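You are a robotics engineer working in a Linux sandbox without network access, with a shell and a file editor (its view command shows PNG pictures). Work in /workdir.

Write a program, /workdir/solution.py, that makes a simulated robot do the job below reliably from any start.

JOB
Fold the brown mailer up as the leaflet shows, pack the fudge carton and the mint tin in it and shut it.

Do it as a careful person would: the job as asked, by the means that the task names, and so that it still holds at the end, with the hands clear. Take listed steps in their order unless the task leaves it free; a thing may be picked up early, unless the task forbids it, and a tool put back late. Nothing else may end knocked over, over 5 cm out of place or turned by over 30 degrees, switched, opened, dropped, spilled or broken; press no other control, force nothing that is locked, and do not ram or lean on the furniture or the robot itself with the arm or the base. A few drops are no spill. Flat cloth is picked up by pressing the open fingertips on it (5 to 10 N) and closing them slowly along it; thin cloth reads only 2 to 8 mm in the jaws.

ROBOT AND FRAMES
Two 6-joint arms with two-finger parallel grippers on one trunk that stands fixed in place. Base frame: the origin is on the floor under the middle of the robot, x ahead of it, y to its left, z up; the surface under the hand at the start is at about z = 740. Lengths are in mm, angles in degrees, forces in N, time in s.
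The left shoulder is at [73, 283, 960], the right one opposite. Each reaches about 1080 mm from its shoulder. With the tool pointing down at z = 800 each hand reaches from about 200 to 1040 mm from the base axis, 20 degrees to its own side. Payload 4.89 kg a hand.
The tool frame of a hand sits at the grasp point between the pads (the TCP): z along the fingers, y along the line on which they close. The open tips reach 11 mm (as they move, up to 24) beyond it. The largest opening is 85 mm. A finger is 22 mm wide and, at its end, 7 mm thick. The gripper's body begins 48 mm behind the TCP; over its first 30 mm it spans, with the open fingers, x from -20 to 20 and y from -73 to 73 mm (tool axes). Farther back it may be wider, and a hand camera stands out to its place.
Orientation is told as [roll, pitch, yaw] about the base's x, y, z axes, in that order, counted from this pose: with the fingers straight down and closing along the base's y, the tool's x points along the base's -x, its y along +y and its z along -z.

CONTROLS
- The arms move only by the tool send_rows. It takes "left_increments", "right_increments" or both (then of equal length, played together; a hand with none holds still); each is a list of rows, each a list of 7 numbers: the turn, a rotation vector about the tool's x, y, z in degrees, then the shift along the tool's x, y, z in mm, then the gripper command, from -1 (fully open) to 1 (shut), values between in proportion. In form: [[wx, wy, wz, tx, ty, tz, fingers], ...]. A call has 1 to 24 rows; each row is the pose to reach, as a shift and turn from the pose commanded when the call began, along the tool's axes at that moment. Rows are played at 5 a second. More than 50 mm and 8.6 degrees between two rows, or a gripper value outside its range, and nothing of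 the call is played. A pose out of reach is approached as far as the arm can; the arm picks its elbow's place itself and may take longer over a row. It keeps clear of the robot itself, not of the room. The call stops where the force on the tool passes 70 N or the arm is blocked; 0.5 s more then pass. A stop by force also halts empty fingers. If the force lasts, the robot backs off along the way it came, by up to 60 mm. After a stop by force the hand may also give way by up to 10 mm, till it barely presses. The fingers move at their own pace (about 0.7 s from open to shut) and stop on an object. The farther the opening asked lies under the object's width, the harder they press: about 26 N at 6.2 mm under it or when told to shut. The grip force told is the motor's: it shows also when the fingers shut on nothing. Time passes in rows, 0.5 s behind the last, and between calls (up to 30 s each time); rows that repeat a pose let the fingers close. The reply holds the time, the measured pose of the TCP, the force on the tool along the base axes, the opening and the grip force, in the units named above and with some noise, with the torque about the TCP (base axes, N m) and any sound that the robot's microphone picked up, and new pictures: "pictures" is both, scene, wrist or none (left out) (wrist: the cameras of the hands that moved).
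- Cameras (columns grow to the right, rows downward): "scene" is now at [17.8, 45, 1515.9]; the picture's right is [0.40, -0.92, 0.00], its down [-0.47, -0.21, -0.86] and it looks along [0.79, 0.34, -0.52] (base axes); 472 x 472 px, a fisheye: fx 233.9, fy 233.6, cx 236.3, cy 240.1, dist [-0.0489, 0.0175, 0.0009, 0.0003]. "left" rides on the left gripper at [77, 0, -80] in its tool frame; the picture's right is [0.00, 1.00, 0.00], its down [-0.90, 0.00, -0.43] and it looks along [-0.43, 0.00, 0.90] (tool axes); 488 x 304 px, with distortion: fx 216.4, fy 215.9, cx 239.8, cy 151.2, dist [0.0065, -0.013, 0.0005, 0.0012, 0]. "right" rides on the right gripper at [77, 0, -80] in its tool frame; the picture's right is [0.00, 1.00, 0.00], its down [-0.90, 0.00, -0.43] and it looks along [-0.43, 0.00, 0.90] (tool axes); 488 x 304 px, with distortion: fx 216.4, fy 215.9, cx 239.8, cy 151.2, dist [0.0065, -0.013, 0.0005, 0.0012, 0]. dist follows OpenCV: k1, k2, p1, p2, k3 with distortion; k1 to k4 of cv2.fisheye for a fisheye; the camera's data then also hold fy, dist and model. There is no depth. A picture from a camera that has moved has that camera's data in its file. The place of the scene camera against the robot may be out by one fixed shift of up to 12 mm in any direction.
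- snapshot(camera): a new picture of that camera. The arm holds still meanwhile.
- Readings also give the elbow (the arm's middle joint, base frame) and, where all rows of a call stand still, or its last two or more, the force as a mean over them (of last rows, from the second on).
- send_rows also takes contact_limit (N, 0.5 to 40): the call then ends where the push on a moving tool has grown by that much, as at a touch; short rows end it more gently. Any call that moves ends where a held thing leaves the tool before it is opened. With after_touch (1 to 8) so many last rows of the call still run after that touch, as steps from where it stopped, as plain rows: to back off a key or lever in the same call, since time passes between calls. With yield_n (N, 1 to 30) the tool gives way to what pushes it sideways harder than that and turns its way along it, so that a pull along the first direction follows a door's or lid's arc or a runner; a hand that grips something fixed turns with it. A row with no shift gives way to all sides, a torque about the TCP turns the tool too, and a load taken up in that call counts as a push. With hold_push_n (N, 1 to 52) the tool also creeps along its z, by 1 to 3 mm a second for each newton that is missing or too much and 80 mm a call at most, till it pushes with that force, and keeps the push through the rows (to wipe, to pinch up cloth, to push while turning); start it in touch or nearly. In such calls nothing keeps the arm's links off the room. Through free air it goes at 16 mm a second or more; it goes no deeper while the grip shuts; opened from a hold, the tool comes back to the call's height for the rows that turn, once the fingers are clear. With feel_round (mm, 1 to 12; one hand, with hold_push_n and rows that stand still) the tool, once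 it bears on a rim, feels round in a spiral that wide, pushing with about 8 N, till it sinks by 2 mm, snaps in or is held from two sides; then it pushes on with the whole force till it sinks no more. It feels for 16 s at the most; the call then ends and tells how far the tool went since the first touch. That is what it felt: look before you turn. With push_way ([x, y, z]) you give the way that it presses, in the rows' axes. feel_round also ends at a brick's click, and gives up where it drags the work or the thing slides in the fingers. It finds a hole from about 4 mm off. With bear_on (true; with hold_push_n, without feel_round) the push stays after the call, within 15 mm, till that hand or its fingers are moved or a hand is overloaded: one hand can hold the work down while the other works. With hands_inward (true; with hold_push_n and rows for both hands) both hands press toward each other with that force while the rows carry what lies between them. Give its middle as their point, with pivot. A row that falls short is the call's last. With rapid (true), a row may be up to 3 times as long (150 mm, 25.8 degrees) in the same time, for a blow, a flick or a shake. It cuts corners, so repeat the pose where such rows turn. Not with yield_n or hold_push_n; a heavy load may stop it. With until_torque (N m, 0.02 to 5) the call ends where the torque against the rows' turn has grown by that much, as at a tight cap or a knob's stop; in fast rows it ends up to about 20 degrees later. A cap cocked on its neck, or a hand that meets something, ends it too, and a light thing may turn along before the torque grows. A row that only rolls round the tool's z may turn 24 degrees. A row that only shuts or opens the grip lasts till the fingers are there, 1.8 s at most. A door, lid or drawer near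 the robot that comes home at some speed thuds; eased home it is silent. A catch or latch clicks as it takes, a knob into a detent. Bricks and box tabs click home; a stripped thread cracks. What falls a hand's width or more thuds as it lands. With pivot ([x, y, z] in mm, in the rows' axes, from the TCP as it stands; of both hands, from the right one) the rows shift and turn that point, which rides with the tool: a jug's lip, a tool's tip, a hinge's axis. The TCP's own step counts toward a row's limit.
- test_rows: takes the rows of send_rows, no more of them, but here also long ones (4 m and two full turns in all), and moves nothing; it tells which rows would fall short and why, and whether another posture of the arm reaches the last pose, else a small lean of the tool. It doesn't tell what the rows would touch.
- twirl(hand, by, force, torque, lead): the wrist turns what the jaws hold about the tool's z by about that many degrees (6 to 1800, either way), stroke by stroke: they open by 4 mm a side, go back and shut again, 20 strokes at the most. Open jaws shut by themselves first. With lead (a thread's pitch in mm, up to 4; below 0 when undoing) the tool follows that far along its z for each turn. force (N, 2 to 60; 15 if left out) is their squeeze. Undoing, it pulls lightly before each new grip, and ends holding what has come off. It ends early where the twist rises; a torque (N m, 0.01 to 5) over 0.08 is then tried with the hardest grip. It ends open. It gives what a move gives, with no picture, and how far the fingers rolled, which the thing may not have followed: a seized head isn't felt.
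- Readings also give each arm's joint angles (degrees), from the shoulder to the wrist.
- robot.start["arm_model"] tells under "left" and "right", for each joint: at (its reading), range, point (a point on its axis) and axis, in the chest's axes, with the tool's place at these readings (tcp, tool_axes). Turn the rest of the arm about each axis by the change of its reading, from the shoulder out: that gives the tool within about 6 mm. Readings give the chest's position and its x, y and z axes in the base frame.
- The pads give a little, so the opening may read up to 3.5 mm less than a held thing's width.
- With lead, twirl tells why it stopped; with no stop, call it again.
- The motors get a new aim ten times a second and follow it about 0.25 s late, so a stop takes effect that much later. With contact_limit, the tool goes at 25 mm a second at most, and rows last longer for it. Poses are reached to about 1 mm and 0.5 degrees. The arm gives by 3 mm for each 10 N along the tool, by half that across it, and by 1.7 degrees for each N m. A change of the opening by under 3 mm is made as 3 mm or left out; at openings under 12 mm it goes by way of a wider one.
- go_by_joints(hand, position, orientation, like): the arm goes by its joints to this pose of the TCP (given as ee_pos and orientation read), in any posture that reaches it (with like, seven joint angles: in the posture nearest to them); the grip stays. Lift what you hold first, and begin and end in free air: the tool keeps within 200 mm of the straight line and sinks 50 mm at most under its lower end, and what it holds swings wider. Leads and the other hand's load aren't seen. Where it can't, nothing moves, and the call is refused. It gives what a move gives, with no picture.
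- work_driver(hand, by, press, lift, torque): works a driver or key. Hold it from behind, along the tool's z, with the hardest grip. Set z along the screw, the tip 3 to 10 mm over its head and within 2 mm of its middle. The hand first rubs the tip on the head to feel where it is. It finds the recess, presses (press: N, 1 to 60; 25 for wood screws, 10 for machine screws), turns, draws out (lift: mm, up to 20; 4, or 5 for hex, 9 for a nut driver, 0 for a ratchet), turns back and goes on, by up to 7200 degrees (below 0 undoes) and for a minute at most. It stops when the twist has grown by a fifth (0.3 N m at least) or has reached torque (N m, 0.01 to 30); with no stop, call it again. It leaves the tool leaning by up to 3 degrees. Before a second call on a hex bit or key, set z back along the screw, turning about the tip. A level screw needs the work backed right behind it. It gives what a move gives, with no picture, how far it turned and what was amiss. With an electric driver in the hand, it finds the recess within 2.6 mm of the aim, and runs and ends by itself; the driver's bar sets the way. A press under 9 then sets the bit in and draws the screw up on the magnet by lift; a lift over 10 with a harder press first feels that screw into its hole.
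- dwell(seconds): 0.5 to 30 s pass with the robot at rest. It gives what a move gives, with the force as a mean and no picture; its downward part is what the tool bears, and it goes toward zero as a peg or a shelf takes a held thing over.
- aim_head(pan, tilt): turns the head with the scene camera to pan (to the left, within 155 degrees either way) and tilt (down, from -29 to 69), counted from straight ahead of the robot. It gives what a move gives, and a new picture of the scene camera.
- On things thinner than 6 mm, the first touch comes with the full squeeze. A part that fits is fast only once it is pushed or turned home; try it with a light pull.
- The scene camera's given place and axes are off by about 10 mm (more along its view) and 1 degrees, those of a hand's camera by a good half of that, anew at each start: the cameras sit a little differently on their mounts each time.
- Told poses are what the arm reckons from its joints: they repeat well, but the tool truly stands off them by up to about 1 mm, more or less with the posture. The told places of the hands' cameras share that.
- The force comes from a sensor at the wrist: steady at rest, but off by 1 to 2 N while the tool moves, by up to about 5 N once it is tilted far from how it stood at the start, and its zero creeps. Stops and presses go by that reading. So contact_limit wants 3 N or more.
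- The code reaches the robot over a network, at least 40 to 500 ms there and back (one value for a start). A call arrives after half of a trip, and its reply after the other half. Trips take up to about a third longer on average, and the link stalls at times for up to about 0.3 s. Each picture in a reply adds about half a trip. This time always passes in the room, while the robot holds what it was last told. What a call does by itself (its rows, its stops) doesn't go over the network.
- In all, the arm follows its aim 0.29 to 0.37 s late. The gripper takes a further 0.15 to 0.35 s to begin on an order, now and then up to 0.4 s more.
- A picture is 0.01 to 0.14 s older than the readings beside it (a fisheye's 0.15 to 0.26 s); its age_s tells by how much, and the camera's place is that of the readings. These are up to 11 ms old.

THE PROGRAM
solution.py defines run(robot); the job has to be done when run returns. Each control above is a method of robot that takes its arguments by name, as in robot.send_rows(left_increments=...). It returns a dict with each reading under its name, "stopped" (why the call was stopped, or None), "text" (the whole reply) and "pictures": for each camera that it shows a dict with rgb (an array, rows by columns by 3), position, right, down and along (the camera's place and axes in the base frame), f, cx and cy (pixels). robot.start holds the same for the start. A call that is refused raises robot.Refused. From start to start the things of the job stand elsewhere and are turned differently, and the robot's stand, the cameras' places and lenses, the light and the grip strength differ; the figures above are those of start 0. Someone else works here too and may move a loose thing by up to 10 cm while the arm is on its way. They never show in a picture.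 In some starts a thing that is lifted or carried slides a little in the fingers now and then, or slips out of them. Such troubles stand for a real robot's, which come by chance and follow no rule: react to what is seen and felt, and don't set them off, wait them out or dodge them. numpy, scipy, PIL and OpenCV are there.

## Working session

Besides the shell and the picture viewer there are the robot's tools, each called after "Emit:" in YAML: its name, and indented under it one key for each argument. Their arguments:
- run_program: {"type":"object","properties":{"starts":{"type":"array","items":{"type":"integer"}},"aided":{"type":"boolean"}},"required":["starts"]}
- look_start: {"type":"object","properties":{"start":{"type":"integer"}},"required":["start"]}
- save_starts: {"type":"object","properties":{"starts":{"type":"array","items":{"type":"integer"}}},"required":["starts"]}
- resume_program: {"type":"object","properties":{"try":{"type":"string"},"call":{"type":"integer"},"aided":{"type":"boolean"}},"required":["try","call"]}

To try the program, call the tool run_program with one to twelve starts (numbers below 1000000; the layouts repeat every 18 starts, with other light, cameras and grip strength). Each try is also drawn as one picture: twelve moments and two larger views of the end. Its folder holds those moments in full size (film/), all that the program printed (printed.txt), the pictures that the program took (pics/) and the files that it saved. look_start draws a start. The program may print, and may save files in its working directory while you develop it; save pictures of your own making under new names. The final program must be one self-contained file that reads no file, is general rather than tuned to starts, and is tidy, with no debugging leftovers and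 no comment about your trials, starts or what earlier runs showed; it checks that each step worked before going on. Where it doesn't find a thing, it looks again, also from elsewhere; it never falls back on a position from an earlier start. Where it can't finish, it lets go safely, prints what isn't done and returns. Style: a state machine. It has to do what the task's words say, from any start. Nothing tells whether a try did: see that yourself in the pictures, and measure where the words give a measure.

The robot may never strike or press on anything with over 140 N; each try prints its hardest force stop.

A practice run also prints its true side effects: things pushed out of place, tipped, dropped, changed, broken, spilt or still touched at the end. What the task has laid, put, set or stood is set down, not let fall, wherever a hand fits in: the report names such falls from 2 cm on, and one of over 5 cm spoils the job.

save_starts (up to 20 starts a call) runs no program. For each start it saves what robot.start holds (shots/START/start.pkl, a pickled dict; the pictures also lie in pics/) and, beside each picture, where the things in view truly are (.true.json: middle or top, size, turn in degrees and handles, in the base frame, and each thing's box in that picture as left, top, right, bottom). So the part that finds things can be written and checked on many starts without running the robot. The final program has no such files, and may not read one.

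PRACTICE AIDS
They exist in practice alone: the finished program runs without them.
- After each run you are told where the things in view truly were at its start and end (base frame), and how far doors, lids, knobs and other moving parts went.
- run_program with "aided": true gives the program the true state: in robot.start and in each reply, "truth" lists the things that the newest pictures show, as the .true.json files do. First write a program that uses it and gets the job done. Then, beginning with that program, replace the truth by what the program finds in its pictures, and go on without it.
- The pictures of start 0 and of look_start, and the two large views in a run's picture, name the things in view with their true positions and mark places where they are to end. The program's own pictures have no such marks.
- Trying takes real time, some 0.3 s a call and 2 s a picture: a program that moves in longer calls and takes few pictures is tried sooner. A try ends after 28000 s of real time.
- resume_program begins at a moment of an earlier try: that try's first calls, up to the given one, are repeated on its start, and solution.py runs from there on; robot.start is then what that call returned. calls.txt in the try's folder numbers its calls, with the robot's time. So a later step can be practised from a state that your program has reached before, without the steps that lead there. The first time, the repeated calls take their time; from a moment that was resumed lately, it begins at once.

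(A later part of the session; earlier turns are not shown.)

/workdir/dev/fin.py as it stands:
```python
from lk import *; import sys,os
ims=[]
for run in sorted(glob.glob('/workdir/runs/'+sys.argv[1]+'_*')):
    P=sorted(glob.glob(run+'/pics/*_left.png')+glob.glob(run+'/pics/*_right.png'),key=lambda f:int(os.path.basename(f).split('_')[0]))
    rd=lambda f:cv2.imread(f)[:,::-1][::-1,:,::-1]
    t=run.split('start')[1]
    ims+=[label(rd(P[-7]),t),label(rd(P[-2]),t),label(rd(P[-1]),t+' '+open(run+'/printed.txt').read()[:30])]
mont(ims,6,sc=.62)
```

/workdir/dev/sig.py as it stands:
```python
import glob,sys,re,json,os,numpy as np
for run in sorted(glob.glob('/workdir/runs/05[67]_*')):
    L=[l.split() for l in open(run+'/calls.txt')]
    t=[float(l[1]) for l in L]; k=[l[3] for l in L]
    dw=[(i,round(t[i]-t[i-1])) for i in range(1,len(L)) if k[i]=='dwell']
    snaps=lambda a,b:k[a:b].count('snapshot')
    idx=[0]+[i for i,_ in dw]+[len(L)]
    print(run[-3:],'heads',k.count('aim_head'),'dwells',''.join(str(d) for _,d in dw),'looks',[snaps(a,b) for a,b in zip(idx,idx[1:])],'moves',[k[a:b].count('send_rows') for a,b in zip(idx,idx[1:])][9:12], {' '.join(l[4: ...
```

View /tmp/a.png

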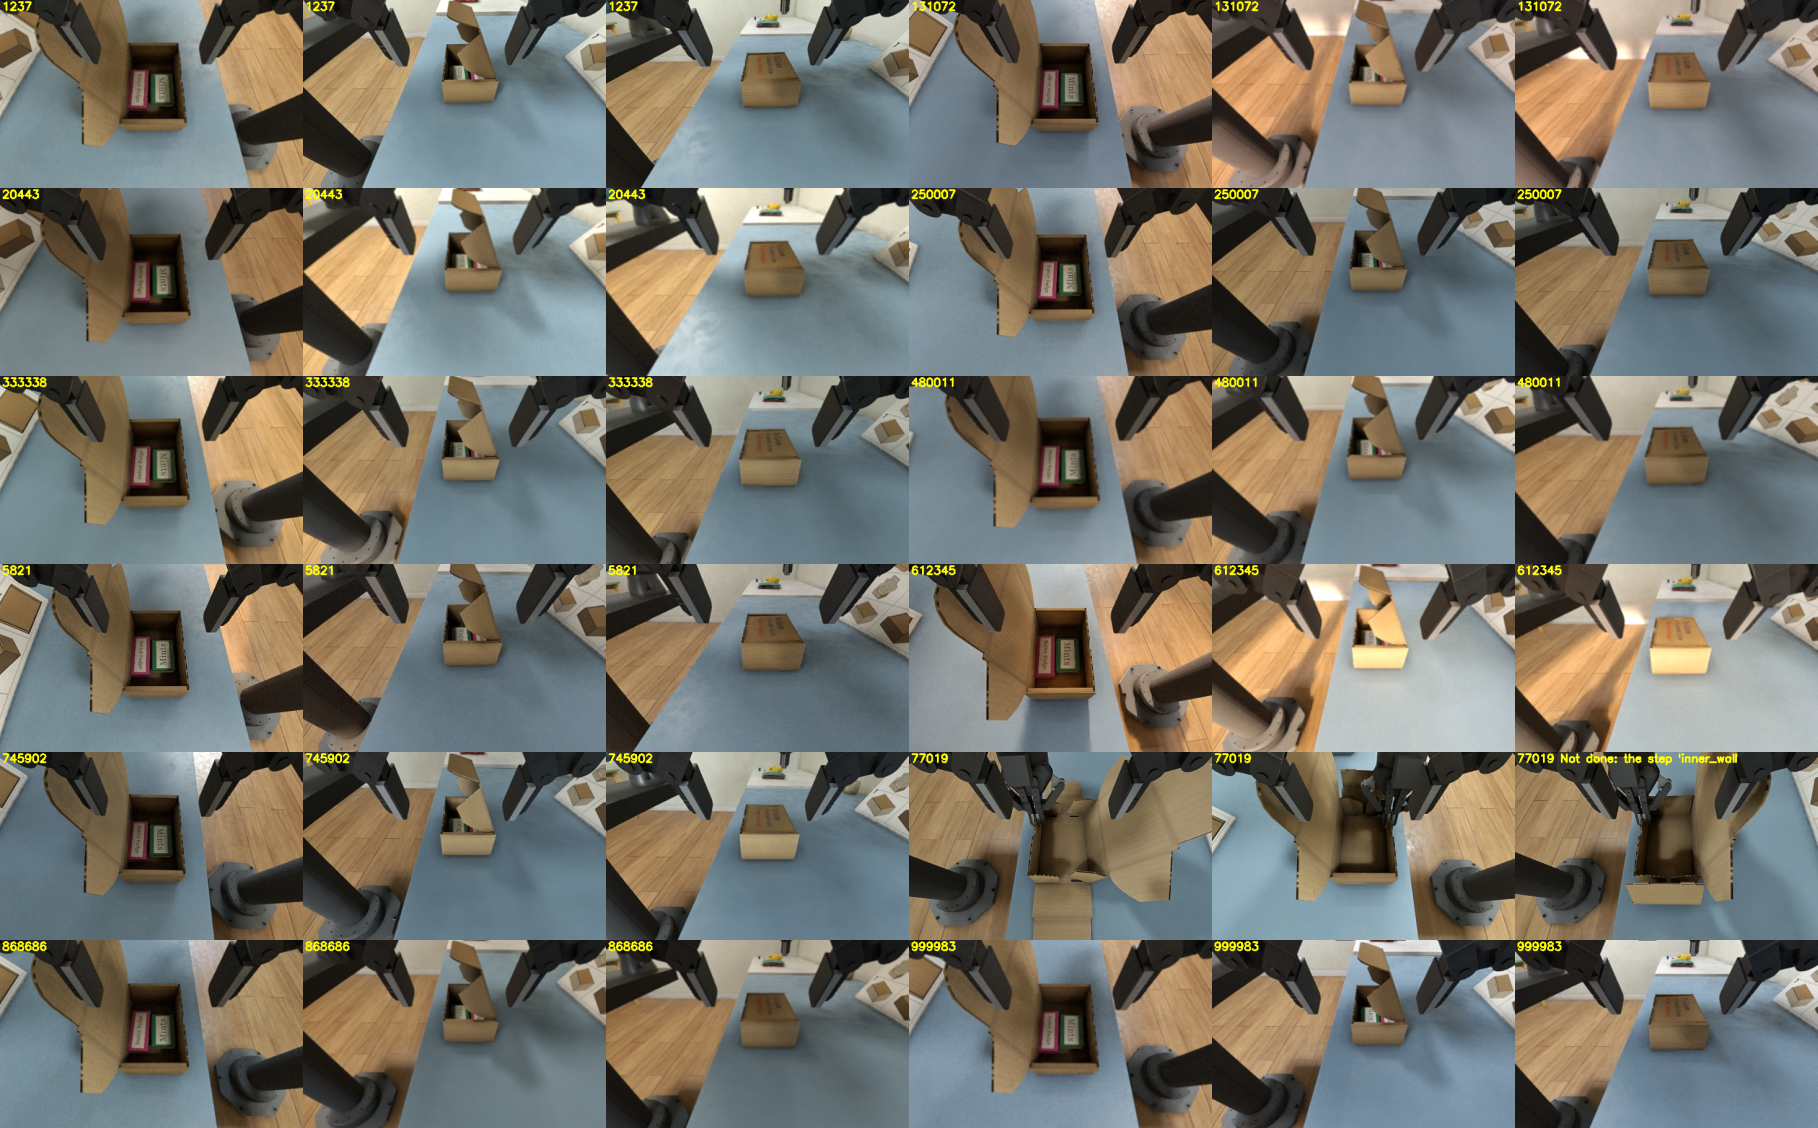

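Emit:
run_program:
  starts: [2016,2017,2018,2020,2022,2024,2025,2026,2028,2031,2032,2033]

```text
start 2016: the program ran to its end; ended at 838 s after 330 calls; force stops 0; side effects: none; picture: runs/061_start2016/film.png
truly, at the start (base frame, mm): brown mailer middle [685.0, 101.0, 741.0], turned 168.0 degrees; fudge carton middle [743.0, 352.0, 749.0], turned 175.0 degrees; brown mailer inside top [684.0, 97.0, 743.0], turned 168.0 degrees; mint tin middle [812.0, -246.0, 749.0], turned 172.0 degrees; brown mailer tuck flap middle [632.0, -137.0, 741.0], turned to -0.0 degrees (shut 90.0, open 0.0); brown mailer lid middle [649.0, -61.0, 741.0], turned to -0.0 degrees (shut 90.0, open 0.0); brown mailer left lid wing middle [745.0, -83.0, 741.0], turned to 0.0 degrees (shut 90.0, open 0.0); brown mailer right front ear middle [596.0, 204.0, 741.0], turned to -0.0 degrees (shut 90.0, open 0.0); brown mailer right lid wing middle [553.0, -40.0, 741.0], turned to 0.0 degrees (shut 90.0, open 0.0); brown mailer back wall middle [667.0, 19.0, 741.0], turned to -0.0 degrees (shut 90.0, open 0.0); brown mailer front wall middle [703.0, 182.0, 741.0], turned to 0.0 degrees (shut 90.0, open 0.0); brown mailer right inner wall middle [506.0, 140.0, 741.0], turned to -0.0 degrees (shut 90.0, open 0.0); brown mailer right wall top middle [538.0, 133.0, 741.0], turned to -0.0 degrees (shut 90.0, open 0.0); brown mailer left back ear middle [773.0, -3.0, 741.0], turned to 0.0 degrees (shut 90.0, open 0.0); brown mailer right outer wall middle [570.0, 126.0, 741.0], turned to -0.0 degrees (shut 90.0, open 0.0); brown mailer right back ear middle [561.0, 44.0, 741.0], turned to 0.0 degrees (shut 90.0, open 0.0)
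truly, at the end (base frame, mm): brown mailer middle [625.0, 0.0, 741.0], turned -89.0 degrees; fudge carton middle [655.0, 0.0, 752.0], turned 88.0 degrees; brown mailer inside top [629.0, 0.0, 743.0], turned -89.0 degrees; mint tin middle [607.0, 0.0, 752.0], turned 91.0 degrees
truly, parts that move: brown mailer tuck flap turns from 90 (shut) to 0 (open) degrees: -0 at the start, -0.8 to 107 on the way, 88.2 at the end; brown mailer lid turns from 90 (shut) to 0 (open) degrees: -0 at the start, -18.6 to 91.4 on the way, 91.4 at the end; brown mailer left lid wing turns from 90 (shut) to 0 (open) degrees: 0 at the start, -0.3 to 159.7 on the way, 92.2 at the end; brown mailer right front ear turns from 90 (shut) to 0 (open) degrees: -0 at the start, -0 to 154.4 on the way, 89.5 at the end; brown mailer right lid wing turns from 90 (shut) to 0 (open) degrees: 0 at the start, -0.7 to 163.7 on the way, 96 at the end; brown mailer back wall turns from 90 (shut) to 0 (open) degrees: -0 at the start, -0 to 142.5 on the way, 91.1 at the end; brown mailer front wall turns from 90 (shut) to 0 (open) degrees: 0 at the start, 0 to 124.5 on the way, 89.3 at the end; brown mailer right inner wall turns from 90 (shut) to 0 (open) degrees: -0 at the start, -0 to 120.7 on the way, 91.9 at the end

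start 2017: the program ran to its end; ended at 898 s after 350 calls; force stops 0; side effects: none; picture: runs/061_start2017/film.png
truly, at the start (base frame, mm): brown mailer middle [737.0, 100.0, 741.0], turned 29.0 degrees; fudge carton middle [878.0, 389.0, 749.0], turned 101.0 degrees; brown mailer inside top [735.0, 104.0, 743.0], turned 29.0 degrees; mint tin middle [937.0, -173.0, 749.0], turned -156.0 degrees; brown mailer left front ear middle [682.0, -24.0, 741.0], turned to -0.0 degrees (shut 90.0, open 0.0); brown mailer left inner wall middle [577.0, 11.0, 741.0], turned to 0.0 degrees (shut 90.0, open 0.0); brown mailer left wall top middle [605.0, 27.0, 741.0], turned to -0.0 degrees (shut 90.0, open 0.0); brown mailer left outer wall middle [634.0, 43.0, 741.0], turned to -0.0 degrees (shut 90.0, open 0.0); brown mailer front wall middle [777.0, 28.0, 741.0], turned to 0.0 degrees (shut 90.0, open 0.0); brown mailer left back ear middle [602.0, 119.0, 741.0], turned to 0.0 degrees (shut 90.0, open 0.0)
truly, at the end (base frame, mm): brown mailer middle [671.0, 1.0, 741.0], turned -90.0 degrees; fudge carton middle [703.0, 4.0, 752.0], turned 90.0 degrees; brown mailer inside top [675.0, 1.0, 743.0], turned -90.0 degrees; mint tin middle [658.0, 1.0, 752.0], turned 90.0 degrees
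truly, parts that move: brown mailer left front ear turns from 90 (shut) to 0 (open) degrees: -0 at the start, -0 to 158 on the way, 89.5 at the end; brown mailer left inner wall turns from 90 (shut) to 0 (open) degrees: 0 at the start, 0 to 114.1 on the way, 92.6 at the end; brown mailer left wall top turns from 90 (shut) to 0 (open) degrees: -0 at the start, -0 to 89.8 on the way, 86.7 at the end; brown mailer left outer wall turns from 90 (shut) to 0 (open) degrees: -0 at the start, -0 to 90.6 on the way, 89.5 at the end; brown mailer front wall turns from 90 (shut) to 0 (open) degrees: 0 at the start, 0 to 124.2 on the way, 89.2 at the end; brown mailer left back ear turns from 90 (shut) to 0 (open) degrees: 0 at the start, -10.2 to 165.3 on the way, 89.5 at the end; brown mailer tuck flap turns from 90 (shut) to 0 (open) degrees: -0 at the start, -0.8 to 109.7 on the way, 88.2 at the end; brown mailer left lid wing turns from 90 (shut) to 0 (open) degrees: 0 at the start, 0 to 161.4 on the way, 93.9 at the end

start 2018: the program ran to its end; ended at 800 s after 325 calls; force stops 0; side effects: none; picture: runs/061_start2018/film.png
truly, at the start (base frame, mm): brown mailer middle [709.0, -18.0, 741.0], turned 43.0 degrees; fudge carton middle [732.0, 358.0, 749.0], turned 117.0 degrees; brown mailer inside top [706.0, -15.0, 743.0], turned 43.0 degrees; mint tin middle [936.0, -340.0, 749.0], turned 154.0 degrees; brown mailer tuck flap middle [545.0, 161.0, 741.0], turned to -0.0 degrees (shut 90.0, open 0.0); brown mailer lid middle [597.0, 104.0, 741.0], turned to -0.0 degrees (shut 90.0, open 0.0); brown mailer left lid wing middle [524.0, 37.0, 741.0], turned to 0.0 degrees (shut 90.0, open 0.0); brown mailer right lid wing middle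 [670.0, 171.0, 741.0], turned to 0.0 degrees (shut 90.0, open 0.0); brown mailer left front ear middle [685.0, -152.0, 741.0], turned to -0.0 degrees (shut 90.0, open 0.0); brown mailer left inner wall middle [574.0, -142.0, 741.0], turned to 0.0 degrees (shut 90.0, open 0.0); brown mailer back wall middle [653.0, 43.0, 741.0], turned to -0.0 degrees (shut 90.0, open 0.0); brown mailer left wall top middle [598.0, -120.0, 741.0], turned to 0.0 degrees (shut 90.0, open 0.0); brown mailer left back ear middle [574.0, -31.0, 741.0], turned to 0.0 degrees (shut 90.0, open 0.0); brown mailer right back ear middle [734.0, 116.0, 741.0], turned to 0.0 degrees (shut 90.0, open 0.0); brown mailer left outer wall middle [622.0, -98.0, 741.0], turned to -0.0 degrees (shut 90.0, open 0.0); brown mailer front wall middle [765.0, -80.0, 741.0], turned to 0.0 degrees (shut 90.0, open 0.0)
truly, at the end (base frame, mm): brown mailer middle [676.0, -1.0, 741.0], turned -90.0 degrees; fudge carton middle [706.0, 0.0, 752.0], turned 88.0 degrees; brown mailer inside top [680.0, -1.0, 743.0], turned -90.0 degrees; mint tin middle [656.0, -1.0, 752.0], turned 90.0 degrees
truly, parts that move: brown mailer tuck flap turns from 90 (shut) to 0 (open) degrees: -0 at the start, -1 to 110.9 on the way, 88.2 at the end; brown mailer lid turns from 90 (shut) to 0 (open) degrees: -0 at the start, -19.4 to 91.4 on the way, 91.4 at the end; brown mailer left lid wing turns from 90 (shut) to 0 (open) degrees: 0 at the start, -0.2 to 162.9 on the way, 94.5 at the end; brown mailer right lid wing turns from 90 (shut) to 0 (open) degrees: 0 at the start, -0.1 to 162.7 on the way, 94.5 at the end; brown mailer left front ear turns from 90 (shut) to 0 (open) degrees: -0 at the start, -0 to 157.8 on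 the way, 89.5 at the end; brown mailer left inner wall turns from 90 (shut) to 0 (open) degrees: 0 at the start, 0 to 120.2 on the way, 93.7 at the end; brown mailer back wall turns from 90 (shut) to 0 (open) degrees: -0 at the start, -0 to 143.5 on the way, 91.1 at the end; brown mailer left wall top turns from 90 (shut) to 0 (open) degrees: 0 at the start, 0 to 88.6 on the way, 85.6 at the end

start 2020: the program ran to its end; ended at 913 s after 356 calls; force stops 0; side effects: none; picture: runs/061_start2020/film.png
truly, at the start (base frame, mm): brown mailer middle [806.0, 20.0, 741.0], turned 52.0 degrees; fudge carton middle [762.0, 347.0, 749.0], turned -157.0 degrees; brown mailer inside top [803.0, 22.0, 743.0], turned 52.0 degrees; mint tin middle [759.0, -233.0, 749.0], turned 148.0 degrees; brown mailer tuck flap middle [614.0, 168.0, 741.0], turned to -0.0 degrees (shut 90.0, open 0.0); brown mailer lid middle [675.0, 121.0, 741.0], turned to -0.0 degrees (shut 90.0, open 0.0); brown mailer right lid wing middle [735.0, 199.0, 741.0], turned to 0.0 degrees (shut 90.0, open 0.0); brown mailer left inner wall middle [694.0, -125.0, 741.0], turned to 0.0 degrees (shut 90.0, open 0.0); brown mailer left lid wing middle [615.0, 43.0, 741.0], turned to 0.0 degrees (shut 90.0, open 0.0); brown mailer left wall top middle [714.0, -100.0, 741.0], turned to 0.0 degrees (shut 90.0, open 0.0); brown mailer left front ear middle [805.0, -117.0, 741.0], turned to -0.0 degrees (shut 90.0, open 0.0); brown mailer back wall middle [740.0, 71.0, 741.0], turned to -0.0 degrees (shut 90.0, open 0.0); brown mailer left outer wall middle [734.0, -74.0, 741.0], turned to -0.0 degrees (shut 90.0, open 0.0); brown mailer right back ear middle [808.0, 156.0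, 741.0], turned to 0.0 degrees (shut 90.0, open 0.0); brown mailer left back ear middle [675.0, -16.0, 741.0], turned to 0.0 degrees (shut 90.0, open 0.0)
truly, at the end (base frame, mm): brown mailer middle [720.0, 0.0, 741.0], turned -89.0 degrees; fudge carton middle [752.0, 1.0, 752.0], turned 91.0 degrees; brown mailer inside top [724.0, 0.0, 743.0], turned -89.0 degrees; mint tin middle [702.0, 2.0, 752.0], turned 90.0 degrees
truly, parts that move: brown mailer tuck flap turns from 90 (shut) to 0 (open) degrees: -0 at the start, -0.7 to 110.4 on the way, 88.3 at the end; brown mailer lid turns from 90 (shut) to 0 (open) degrees: -0 at the start, -18.5 to 91.3 on the way, 91.3 at the end; brown mailer right lid wing turns from 90 (shut) to 0 (open) degrees: 0 at the start, -0.2 to 159.9 on the way, 93.6 at the end; brown mailer left inner wall turns from 90 (shut) to 0 (open) degrees: 0 at the start, 0 to 120.4 on the way, 92.2 at the end; brown mailer left lid wing turns from 90 (shut) to 0 (open) degrees: 0 at the start, 0 to 162.9 on the way, 95.4 at the end; brown mailer left wall top turns from 90 (shut) to 0 (open) degrees: 0 at the start, 0 to 90.1 on the way, 87.1 at the end; brown mailer left front ear turns from 90 (shut) to 0 (open) degrees: -0 at the start, -0 to 156.3 on the way, 89.5 at the end; brown mailer back wall turns from 90 (shut) to 0 (open) degrees: -0 at the start, -0 to 142.6 on the way, 91.2 at the end

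start 2022: the program ran to its end; ended at 873 s after 344 calls; force stops 0; side effects: none; picture: runs/061_start2022/film.png
truly, at the start (base frame, mm): brown mailer middle [716.0, 71.0, 741.0], turned 32.0 degrees; fudge carton middle [909.0, 358.0, 749.0], turned 30.0 degrees; brown mailer inside top [714.0, 74.0, 743.0], turned 32.0 degrees; mint tin middle [778.0, -299.0, 749.0], turned -63.0 degrees; brown mailer right lid wing middle [713.0, 264.0, 741.0], turned to 0.0 degrees (shut 90.0, open 0.0); brown mailer tuck flap middle [588.0, 278.0, 741.0], turned to -0.0 degrees (shut 90.0, open 0.0); brown mailer lid middle [629.0, 211.0, 741.0], turned to -0.0 degrees (shut 90.0, open 0.0); brown mailer right back ear middle [765.0, 197.0, 741.0], turned to 0.0 degrees (shut 90.0, open 0.0); brown mailer back wall middle [672.0, 142.0, 741.0], turned to -0.0 degrees (shut 90.0, open 0.0); brown mailer left lid wing middle [545.0, 160.0, 741.0], turned to 0.0 degrees (shut 90.0, open 0.0); brown mailer left front ear middle [666.0, -56.0, 741.0], turned to -0.0 degrees (shut 90.0, open 0.0); brown mailer left inner wall middle [560.0, -25.0, 741.0], turned to -0.0 degrees (shut 90.0, open 0.0); brown mailer left back ear middle [580.0, 84.0, 741.0], turned to 0.0 degrees (shut 90.0, open 0.0); brown mailer right outer wall middle [816.0, 132.0, 741.0], turned to -0.0 degrees (shut 90.0, open 0.0); brown mailer left wall top middle [587.0, -8.0, 741.0], turned to -0.0 degrees (shut 90.0, open 0.0); brown mailer right wall top middle [844.0, 149.0, 741.0], turned to 0.0 degrees (shut 90.0, open 0.0)
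truly, at the end (base frame, mm): brown mailer middle [674.0, 0.0, 741.0], turned -90.0 degrees; fudge carton middle [706.0, 2.0, 752.0], turned -90.0 degrees; brown mailer inside top [678.0, 0.0, 743.0], turned -90.0 degrees; mint tin middle [657.0, 1.0, 752.0], turned -90.0 degrees
truly, parts that move: brown mailer right lid wing turns from 90 (shut) to 0 (open) degrees: 0 at the start, -0.4 to 162.4 on the way, 94.8 at the end; brown mailer tuck flap turns from 90 (shut) to 0 (open) degrees: -0 at the start, -0.8 to 110.4 on the way, 88.3 at the end; brown mailer lid turns from 90 (shut) to 0 (open) degrees: -0 at the start, -17.9 to 91.3 on the way, 91.3 at the end; brown mailer right back ear turns from 90 (shut) to 0 (open) degrees: 0 at the start, -14 to 165 on the way, 89.5 at the end; brown mailer back wall turns from 90 (shut) to 0 (open) degrees: -0 at the start, -0 to 142.9 on the way, 91.2 at the end; brown mailer left lid wing turns from 90 (shut) to 0 (open) degrees: 0 at the start, 0 to 162.2 on the way, 94.9 at the end; brown mailer left front ear turns from 90 (shut) to 0 (open) degrees: -0 at the start, -0 to 158.7 on the way, 89.5 at the end; brown mailer left inner wall turns from 90 (shut) to 0 (open) degrees: -0 at the start, -0 to 120.7 on the way, 93.5 at the end

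start 2024: the program ran to its end; ended at 881 s after 360 calls; force stops 0; side effects: none; picture: runs/061_start2024/film.png
truly, at the start (base frame, mm): brown mailer middle [590.0, 9.0, 741.0], turned -101.0 degrees; fudge carton middle [641.0, 257.0, 749.0], turned -39.0 degrees; brown mailer inside top [594.0, 8.0, 743.0], turned -101.0 degrees; mint tin middle [562.0, -346.0, 749.0], turned -134.0 degrees; brown mailer right inner wall middle [556.0, -171.0, 741.0], turned to 0.0 degrees (shut 90.0, open 0.0); brown mailer right wall top middle [562.0, -140.0, 741.0], turned to 0.0 degrees (shut 90.0, open 0.0); brown mailer right back ear middle [651.0, -113.0, 741.0], turned to 0.0 degrees (shut 90.0, open 0.0); brown mailer right outer wall middle [569.0, -107.0, 741.0], turned to -0.0 degrees (shut 90.0, open 0.0); brown mailer right lid wing middle [735.0, -119.0, 741.0], turned to 0.0 degrees (shut 90.0, open 0.0); brown mailer right front ear middle [490.0, -83.0, 741.0], turned to -0.0 degrees (shut 90.0, open 0.0); brown mailer left front ear middle [530.0, 131.0, 741.0], turned to -0.0 degrees (shut 90.0, open 0.0); brown mailer left inner wall middle [624.0, 188.0, 741.0], turned to 0.0 degrees (shut 90.0, open 0.0); brown mailer back wall middle [673.0, -7.0, 741.0], turned to -0.0 degrees (shut 90.0, open 0.0); brown mailer left wall top middle [618.0, 157.0, 741.0], turned to 0.0 degrees (shut 90.0, open 0.0); brown mailer left outer wall middle [612.0, 124.0, 741.0], turned to -0.0 degrees (shut 90.0, open 0.0); brown mailer lid middle [753.0, -22.0, 741.0], turned to -0.0 degrees (shut 90.0, open 0.0)
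truly, at the end (base frame, mm): brown mailer middle [608.0, 1.0, 741.0], turned -89.0 degrees; fudge carton middle [639.0, 3.0, 752.0], turned -90.0 degrees; brown mailer inside top [612.0, 1.0, 743.0], turned -89.0 degrees; mint tin middle [589.0, 2.0, 752.0], turned -89.0 degrees
truly, parts that move: brown mailer right inner wall turns from 90 (shut) to 0 (open) degrees: 0 at the start, 0 to 119.1 on the way, 91.2 at the end; brown mailer right wall top turns from 90 (shut) to 0 (open) degrees: 0 at the start, 0 to 91 on the way, 88.1 at the end; brown mailer right back ear turns from 90 (shut) to 0 (open) degrees: 0 at the start, -17.5 to 166.1 on the way, 89.5 at the end; brown mailer right outer wall turns from 90 (shut) to 0 (open) degrees: -0 at the start, -0 to 90.6 on the way, 89.5 at the end; brown mailer right lid wing turns from 90 (shut) to 0 (open) degrees: 0 at the start, 0 to 160 on the way, 93 at the end; brown mailer right front ear turns from 90 (shut) to 0 (open) degrees: -0 at the start, -0 to 156.8 on the way, 89.5 at the end; brown mailer left front ear turns from 90 (shut) to 0 (open) degrees: -0 at the start, -0 to 158.8 on the way, 89.5 at the end; brown mailer left inner wall turns from 90 (shut) to 0 (open) degrees: 0 at the start, 0 to 108.9 on the way, 89 at the end

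start 2025: the program ran to its end; ended at 814 s after 328 calls; force stops 0; side effects: none; picture: runs/061_start2025/film.png
truly, at the start (base frame, mm): brown mailer middle [673.0, -46.0, 741.0], turned 109.0 degrees; fudge carton middle [621.0, 363.0, 749.0], turned 117.0 degrees; brown mailer inside top [669.0, -47.0, 743.0], turned 109.0 degrees; mint tin middle [639.0, -425.0, 749.0], turned -175.0 degrees; brown mailer right inner wall middle [614.0, 128.0, 741.0], turned to 0.0 degrees (shut 90.0, open 0.0); brown mailer right wall top middle [624.0, 97.0, 741.0], turned to 0.0 degrees (shut 90.0, open 0.0); brown mailer left inner wall middle [732.0, -219.0, 741.0], turned to 0.0 degrees (shut 90.0, open 0.0); brown mailer right back ear middle [560.0, 31.0, 741.0], turned to 0.0 degrees (shut 90.0, open 0.0); brown mailer right outer wall middle [635.0, 66.0, 741.0], turned to -0.0 degrees (shut 90.0, open 0.0); brown mailer left wall top middle [721.0, -189.0, 741.0], turned to 0.0 degrees (shut 90.0, open 0.0); brown mailer left back ear middle [630.0, -175.0, 741.0], turned to 0.0 degrees (shut 90.0, open 0.0); brown mailer right lid wing middle [484.0, -6.0, 741.0], turned to 0.0 degrees (shut 90.0, open 0.0); brown mailer left lid wing middle [547.0, -193.0, 741.0], turned to 0.0 degrees (shut 90.0, open 0.0); brown mailer left outer wall middle [711.0, -158.0, 741.0], turned to -0.0 degrees (shut 90.0, open 0.0); brown mailer right front ear middle [715.0, 83.0, 741.0], turned to -0.0 degrees (shut 90.0, open 0.0); brown mailer back wall middle [593.0, -73.0, 741.0], turned to -0.0 degrees (shut 90.0, open 0.0)
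truly, at the end (base frame, mm): brown mailer middle [614.0, 0.0, 741.0], turned -90.0 degrees; fudge carton middle [646.0, 0.0, 752.0], turned 90.0 degrees; brown mailer inside top [618.0, 0.0, 743.0], turned -90.0 degrees; mint tin middle [596.0, 2.0, 752.0], turned 90.0 degrees
truly, parts that move: brown mailer right inner wall turns from 90 (shut) to 0 (open) degrees: 0 at the start, 0 to 118.3 on the way, 90.9 at the end; brown mailer right wall top turns from 90 (shut) to 0 (open) degrees: 0 at the start, 0 to 91.3 on the way, 88.4 at the end; brown mailer left inner wall turns from 90 (shut) to 0 (open) degrees: 0 at the start, 0 to 109.3 on the way, 88.4 at the end; brown mailer right back ear turns from 90 (shut) to 0 (open) degrees: 0 at the start, -14.9 to 166.7 on the way, 89.5 at the end; brown mailer right outer wall turns from 90 (shut) to 0 (open) degrees: -0 at the start, -0 to 90.6 on the way, 89.5 at the end; brown mailer left wall top turns from 90 (shut) to 0 (open) degrees: 0 at the start, 0 to 93.5 on the way, 90.9 at the end; brown mailer left back ear turns from 90 (shut) to 0 (open) degrees: 0 at the start, -14.9 to 166.9 on the way, 89.5 at the end; brown mailer right lid wing turns from 90 (shut) to 0 (open) degrees: 0 at the start, -0.4 to 163.7 on the way, 96 at the end

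start 2026: the program ran to its end; ended at 856 s after 338 calls; force stops 0; side effects: none; picture: runs/061_start2026/film.png
truly, at the start (base frame, mm): brown mailer middle [600.0, -55.0, 741.0], turned -126.0 degrees; fudge carton middle [848.0, 172.0, 749.0], turned -10.0 degrees; brown mailer inside top [603.0, -57.0, 743.0], turned -126.0 degrees; mint tin middle [743.0, -298.0, 749.0], turned 178.0 degrees; brown mailer right lid wing middle [676.0, -232.0, 741.0], turned to 0.0 degrees (shut 90.0, open 0.0); brown mailer right back ear middle [602.0, -191.0, 741.0], turned to 0.0 degrees (shut 90.0, open 0.0); brown mailer right inner wall middle [492.0, -203.0, 741.0], turned to 0.0 degrees (shut 90.0, open 0.0); brown mailer right wall top middle [511.0, -177.0, 741.0], turned to 0.0 degrees (shut 90.0, open 0.0); brown mailer right outer wall middle [531.0, -150.0, 741.0], turned to -0.0 degrees (shut 90.0, open 0.0); brown mailer lid middle [734.0, -153.0, 741.0], turned to -0.0 degrees (shut 90.0, open 0.0); brown mailer back wall middle [668.0, -104.0, 741.0], turned to -0.0 degrees (shut 90.0, open 0.0); brown mailer tuck flap middle [797.0, -199.0, 741.0], turned to -0.0 degrees (shut 90.0, open 0.0); brown mailer right front ear middle [470.0, -94.0, 741.0], turned to -0.0 degrees (shut 90.0, open 0.0); brown mailer left lid wing middle [792.0, -73.0, 741.0], turned to 0.0 degrees (shut 90.0, open 0.0); brown mailer front wall middle [533.0, -6.0, 741.0], turned to 0.0 degrees (shut 90.0, open 0.0); brown mailer left back ear middle [731.0, -16.0, 741.0], turned to 0.0 degrees (shut 90.0, open 0.0)
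truly, at the end (base frame, mm): brown mailer middle [624.0, 1.0, 741.0], turned -90.0 degrees; brown mailer inside top [628.0, 1.0, 743.0], turned -90.0 degrees; mint tin middle [607.0, 2.0, 752.0], turned 90.0 degrees
truly, parts that move: brown mailer right lid wing turns from 90 (shut) to 0 (open) degrees: 0 at the start, 0 to 160 on the way, 93.6 at the end; brown mailer right back ear turns from 90 (shut) to 0 (open) degrees: 0 at the start, -16.3 to 167.1 on the way, 89.5 at the end; brown mailer right inner wall turns from 90 (shut) to 0 (open) degrees: 0 at the start, 0 to 113.6 on the way, 91.2 at the end; brown mailer right wall top turns from 90 (shut) to 0 (open) degrees: 0 at the start, 0 to 91.1 on the way, 88.1 at the end; brown mailer right outer wall turns from 90 (shut) to 0 (open) degrees: -0 at the start, -0 to 90.6 on the way, 89.5 at the end; brown mailer lid turns from 90 (shut) to 0 (open) degrees: -0 at the start, -19.2 to 91.3 on the way, 91.3 at the end; brown mailer back wall turns from 90 (shut) to 0 (open) degrees: -0 at the start, -0 to 143.6 on the way, 91.2 at the end; brown mailer tuck flap turns from 90 (shut) to 0 (open) degrees: -0 at the start, -0.9 to 109.2 on the way, 88.2 at the end

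start 2028: the program ran to its end; ended at 863 s after 333 calls; force stops 0; side effects: none; picture: runs/061_start2028/film.png
truly, at the start (base frame, mm): brown mailer middle [624.0, -95.0, 741.0], turned -152.0 degrees; fudge carton middle [691.0, 251.0, 749.0], turned -163.0 degrees; brown mailer inside top [626.0, -98.0, 743.0], turned -152.0 degrees; mint tin middle [786.0, -386.0, 749.0], turned -117.0 degrees; brown mailer right back ear middle [567.0, -218.0, 741.0], turned to 0.0 degrees (shut 90.0, open 0.0); brown mailer right lid wing middle [615.0, -288.0, 741.0], turned to 0.0 degrees (shut 90.0, open 0.0); brown mailer front wall middle [585.0, -21.0, 741.0], turned to 0.0 degrees (shut 90.0, open 0.0); brown mailer left front ear middle [681.0, 29.0, 741.0], turned to -0.0 degrees (shut 90.0, open 0.0); brown mailer right outer wall middle [520.0, -150.0, 741.0], turned to -0.0 degrees (shut 90.0, open 0.0); brown mailer right wall top middle [491.0, -166.0, 741.0], turned to -0.0 degrees (shut 90.0, open 0.0); brown mailer back wall middle [663.0, -169.0, 741.0], turned to -0.0 degrees (shut 90.0, open 0.0); brown mailer lid middle [702.0, -241.0, 741.0], turned to -0.0 degrees (shut 90.0, open 0.0); brown mailer right inner wall middle [462.0, -181.0, 741.0], turned to -0.0 degrees (shut 90.0, open 0.0); brown mailer right front ear middle [490.0, -73.0, 741.0], turned to -0.0 degrees (shut 90.0, open 0.0); brown mailer tuck flap middle [739.0, -310.0, 741.0], turned to -0.0 degrees (shut 90.0, open 0.0); brown mailer left outer wall middle [728.0, -39.0, 741.0], turned to -0.0 degrees (shut 90.0, open 0.0)
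truly, at the end (base frame, mm): brown mailer middle [620.0, 1.0, 741.0], turned -90.0 degrees; fudge carton middle [652.0, 4.0, 752.0], turned 90.0 degrees; brown mailer inside top [624.0, 1.0, 743.0], turned -90.0 degrees; mint tin middle [602.0, 2.0, 752.0], turned 90.0 degrees
truly, parts that move: brown mailer right back ear turns from 90 (shut) to 0 (open) degrees: 0 at the start, -13 to 165.2 on the way, 89.5 at the end; brown mailer right lid wing turns from 90 (shut) to 0 (open) degrees: 0 at the start, -1.3 to 161.7 on the way, 94.9 at the end; brown mailer front wall turns from 90 (shut) to 0 (open) degrees: 0 at the start, 0 to 124.4 on the way, 89.2 at the end; brown mailer left front ear turns from 90 (shut) to 0 (open) degrees: -0 at the start, -0 to 156 on the way, 89.5 at the end; brown mailer right outer wall turns from 90 (shut) to 0 (open) degrees: -0 at the start, -0 to 90.5 on the way, 89.5 at the end; brown mailer right wall top turns from 90 (shut) to 0 (open) degrees: -0 at the start, -0 to 90.9 on the way, 88.1 at the end; brown mailer back wall turns from 90 (shut) to 0 (open) degrees: -0 at the start, -0 to 142.4 on the way, 91.2 at the end; brown mailer lid turns from 90 (shut) to 0 (open) degrees: -0 at the start, -17.5 to 91.3 on the way, 91.3 at the end

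start 2031: the program ran to its end; ended at 917 s after 352 calls; force stops 0; side effects: none; picture: runs/061_start2031/film.png
truly, at the start (base frame, mm): brown mailer middle [879.0, 77.0, 741.0], turned 45.0 degrees; fudge carton middle [953.0, 312.0, 749.0], turned 136.0 degrees; brown mailer inside top [876.0, 80.0, 743.0], turned 45.0 degrees; mint tin middle [807.0, -152.0, 749.0], turned -21.0 degrees; brown mailer tuck flap middle [708.0, 251.0, 741.0], turned to -0.0 degrees (shut 90.0, open 0.0); brown mailer lid middle [763.0, 195.0, 741.0], turned to -0.0 degrees (shut 90.0, open 0.0); brown mailer right lid wing middle [832.0, 265.0, 741.0], turned to 0.0 degrees (shut 90.0, open 0.0); brown mailer left lid wing middle [692.0, 126.0, 741.0], turned to 0.0 degrees (shut 90.0, open 0.0); brown mailer back wall middle [820.0, 137.0, 741.0], turned to -0.0 degrees (shut 90.0, open 0.0); brown mailer right back ear middle [898.0, 212.0, 741.0], turned to 0.0 degrees (shut 90.0, open 0.0); brown mailer left back ear middle [744.0, 60.0, 741.0], turned to 0.0 degrees (shut 90.0, open 0.0); brown mailer left inner wall middle [748.0, -51.0, 741.0], turned to 0.0 degrees (shut 90.0, open 0.0); brown mailer left wall top middle [771.0, -28.0, 741.0], turned to 0.0 degrees (shut 90.0, open 0.0); brown mailer right outer wall middle [963.0, 160.0, 741.0], turned to -0.0 degrees (shut 90.0, open 0.0)
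truly, at the end (base frame, mm): brown mailer middle [720.0, 0.0, 741.0], turned -90.0 degrees; fudge carton middle [752.0, 2.0, 752.0], turned 90.0 degrees; brown mailer inside top [724.0, 0.0, 743.0], turned -90.0 degrees; mint tin middle [703.0, 1.0, 752.0], turned -90.0 degrees
truly, parts that move: brown mailer tuck flap turns from 90 (shut) to 0 (open) degrees: -0 at the start, -0.8 to 109.3 on the way, 88.1 at the end; brown mailer lid turns from 90 (shut) to 0 (open) degrees: -0 at the start, -18.3 to 91.4 on the way, 91.4 at the end; brown mailer right lid wing turns from 90 (shut) to 0 (open) degrees: 0 at the start, 0 to 160.3 on the way, 90.8 at the end; brown mailer left lid wing turns from 90 (shut) to 0 (open) degrees: 0 at the start, -0.2 to 160.9 on the way, 93.3 at the end; brown mailer back wall turns from 90 (shut) to 0 (open) degrees: -0 at the start, -0 to 143 on the way, 91.1 at the end; brown mailer right back ear turns from 90 (shut) to 0 (open) degrees: 0 at the start, -14.2 to 164.3 on the way, 89.5 at the end; brown mailer left back ear turns from 90 (shut) to 0 (open) degrees: 0 at the start, -14.2 to 163.1 on the way, 89.5 at the end; brown mailer left inner wall turns from 90 (shut) to 0 (open) degrees: 0 at the start, 0 to 120.7 on the way, 93.4 at the end

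start 2032: the program ran to its end; ended at 825 s after 336 calls; force stops 0; side effects: none; picture: runs/061_start2032/film.png
truly, at the start (base frame, mm): brown mailer middle [734.0, 10.0, 741.0], turned -54.0 degrees; fudge carton middle [1009.0, 293.0, 749.0], turned 40.0 degrees; brown mailer inside top [737.0, 13.0, 743.0], turned -54.0 degrees; mint tin middle [951.0, -318.0, 749.0], turned -25.0 degrees; brown mailer right front ear middle [732.0, -126.0, 741.0], turned to -0.0 degrees (shut 90.0, open 0.0); brown mailer front wall middle [667.0, -39.0, 741.0], turned to 0.0 degrees (shut 90.0, open 0.0); brown mailer right wall top middle [823.0, -111.0, 741.0], turned to 0.0 degrees (shut 90.0, open 0.0); brown mailer right outer wall middle [804.0, -85.0, 741.0], turned to -0.0 degrees (shut 90.0, open 0.0); brown mailer right inner wall middle [842.0, -137.0, 741.0], turned to 0.0 degrees (shut 90.0, open 0.0); brown mailer left front ear middle [603.0, 49.0, 741.0], turned to -0.0 degrees (shut 90.0, open 0.0); brown mailer right back ear middle [864.0, -28.0, 741.0], turned to 0.0 degrees (shut 90.0, open 0.0)
truly, at the end (base frame, mm): brown mailer middle [726.0, 0.0, 741.0], turned -89.0 degrees; fudge carton middle [755.0, 2.0, 752.0], turned -93.0 degrees; brown mailer inside top [730.0, 0.0, 743.0], turned -89.0 degrees; mint tin middle [707.0, 0.0, 752.0], turned -89.0 degrees
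truly, parts that move: brown mailer right front ear turns from 90 (shut) to 0 (open) degrees: -0 at the start, -0 to 157.7 on the way, 89.5 at the end; brown mailer front wall turns from 90 (shut) to 0 (open) degrees: 0 at the start, 0 to 123.5 on the way, 89.2 at the end; brown mailer right wall top turns from 90 (shut) to 0 (open) degrees: 0 at the start, 0 to 96.8 on the way, 89.4 at the end; brown mailer right outer wall turns from 90 (shut) to 0 (open) degrees: -0 at the start, -0 to 90.5 on the way, 89.5 at the end; brown mailer right inner wall turns from 90 (shut) to 0 (open) degrees: 0 at the start, 0 to 107.8 on the way, 90 at the end; brown mailer left front ear turns from 90 (shut) to 0 (open) degrees: -0 at the start, -0 to 157.8 on the way, 89.5 at the end; brown mailer right back ear turns from 90 (shut) to 0 (open) degrees: 0 at the start, -13.7 to 167 on the way, 89.5 at the end; brown mailer back wall turns from 90 (shut) to 0 (open) degrees: -0 at the start, -0 to 142.7 on the way, 91.2 at the end

start 2033: the program ran to its end; ended at 815 s after 325 calls; force stops 0; side effects: none; picture: runs/061_start2033/film.png
truly, at the start (base frame, mm): brown mailer middle [686.0, 136.0, 741.0], turned 124.0 degrees; fudge carton middle [690.0, 504.0, 749.0], turned 47.0 degrees; brown mailer inside top [683.0, 134.0, 743.0], turned 124.0 degrees; mint tin middle [832.0, -175.0, 749.0], turned 118.0 degrees; brown mailer right inner wall middle [585.0, 289.0, 741.0], turned to 0.0 degrees (shut 90.0, open 0.0); brown mailer right wall top middle [603.0, 262.0, 741.0], turned to 0.0 degrees (shut 90.0, open 0.0); brown mailer right outer wall middle [621.0, 234.0, 741.0], turned to -0.0 degrees (shut 90.0, open 0.0); brown mailer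 right front ear middle [694.0, 272.0, 741.0], turned to -0.0 degrees (shut 90.0, open 0.0); brown mailer right back ear middle [558.0, 181.0, 741.0], turned to 0.0 degrees (shut 90.0, open 0.0); brown mailer right lid wing middle [494.0, 126.0, 741.0], turned to 0.0 degrees (shut 90.0, open 0.0); brown mailer front wall middle [756.0, 182.0, 741.0], turned to 0.0 degrees (shut 90.0, open 0.0)
truly, at the end (base frame, mm): brown mailer middle [629.0, 0.0, 741.0], turned -90.0 degrees; fudge carton middle [659.0, 2.0, 752.0], turned -92.0 degrees; brown mailer inside top [633.0, 0.0, 743.0], turned -90.0 degrees; mint tin middle [608.0, 1.0, 752.0], turned 91.0 degrees
truly, parts that move: brown mailer right inner wall turns from 90 (shut) to 0 (open) degrees: 0 at the start, 0 to 120 on the way, 92.1 at the end; brown mailer right wall top turns from 90 (shut) to 0 (open) degrees: 0 at the start, 0 to 90.1 on the way, 87.2 at the end; brown mailer right outer wall turns from 90 (shut) to 0 (open) degrees: -0 at the start, -0 to 90.6 on the way, 89.5 at the end; brown mailer right front ear turns from 90 (shut) to 0 (open) degrees: -0 at the start, -0 to 158.7 on the way, 89.5 at the end; brown mailer right back ear turns from 90 (shut) to 0 (open) degrees: 0 at the start, -11.8 to 163.1 on the way, 89.5 at the end; brown mailer right lid wing turns from 90 (shut) to 0 (open) degrees: 0 at the start, -0.8 to 158.8 on the way, 92.4 at the end; brown mailer front wall turns from 90 (shut) to 0 (open) degrees: 0 at the start, 0 to 124.8 on the way, 89.2 at the end; brown mailer left lid wing turns from 90 (shut) to 0 (open) degrees: 0 at the start, -0.2 to 159.2 on the way, 93.1 at the end
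```

```bash
cd /workdir/dev; cmp ../solution.py ../runs/061_start2033/solution.py && cmp ../solution.py final_v4.py && echo same; wc -c ../runs/061_*/printed.txt | tail -1; sed -i "s/05\[67\]_/061_/" sig.py; python3 sig.py; python3 fin.py 061
```

```text
same
0 total
016 heads 1 dwells 5946666555546 looks [22, 0, 1, 2, 0, 2, 0, 2, 2, 20, 2, 1, 2, 1] moves [90, 20, 10] set()
017 heads 1 dwells 5946666555546 looks [26, 0, 1, 2, 0, 2, 0, 2, 2, 17, 2, 2, 2, 1] moves [92, 20, 11] set()
018 heads 1 dwells 5946666455546 looks [18, 0, 1, 2, 0, 2, 0, 2, 2, 21, 2, 1, 2, 1] moves [103, 20, 10] set()
020 heads 1 dwells 5946666555546 looks [26, 0, 1, 2, 0, 2, 0, 2, 2, 22, 2, 1, 2, 1] moves [97, 20, 10] set()
022 heads 1 dwells 5946666555546 looks [21, 0, 1, 2, 0, 2, 0, 2, 2, 25, 2, 1, 2, 1] moves [104, 20, 10] set()
024 heads 1 dwells 5946666555546 looks [25, 0, 1, 2, 0, 2, 0, 2, 2, 25, 2, 1, 2, 1] moves [105, 20, 10] set()
025 heads 1 dwells 5946666555546 looks [22, 0, 1, 2, 0, 2, 0, 2, 2, 20, 2, 1, 2, 1] moves [92, 20, 10] set()
026 heads 1 dwells 5946666555546 looks [26, 0, 1, 2, 0, 2, 0, 2, 2, 17, 2, 1, 2, 1] moves [85, 20, 10] set()
028 heads 1 dwells 5946666555546 looks [24, 0, 1, 2, 0, 2, 0, 2, 2, 17, 2, 1, 2, 1] moves [88, 20, 10] set()
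031 heads 1 dwells 5946666555546 looks [28, 0, 1, 2, 0, 2, 0, 2, 2, 17, 2, 1, 2, 1] moves [88, 20, 10] set()
032 heads 1 dwells 5946666445446 looks [20, 0, 1, 2, 0, 2, 0, 2, 2, 21, 2, 1, 2, 1] moves [106, 20, 10] set()
033 heads 1 dwells 5946666555446 looks [23, 0, 1, 2, 0, 2, 0, 2, 2, 17, 2, 1, 2, 1] moves [85, 20, 10] set()
```

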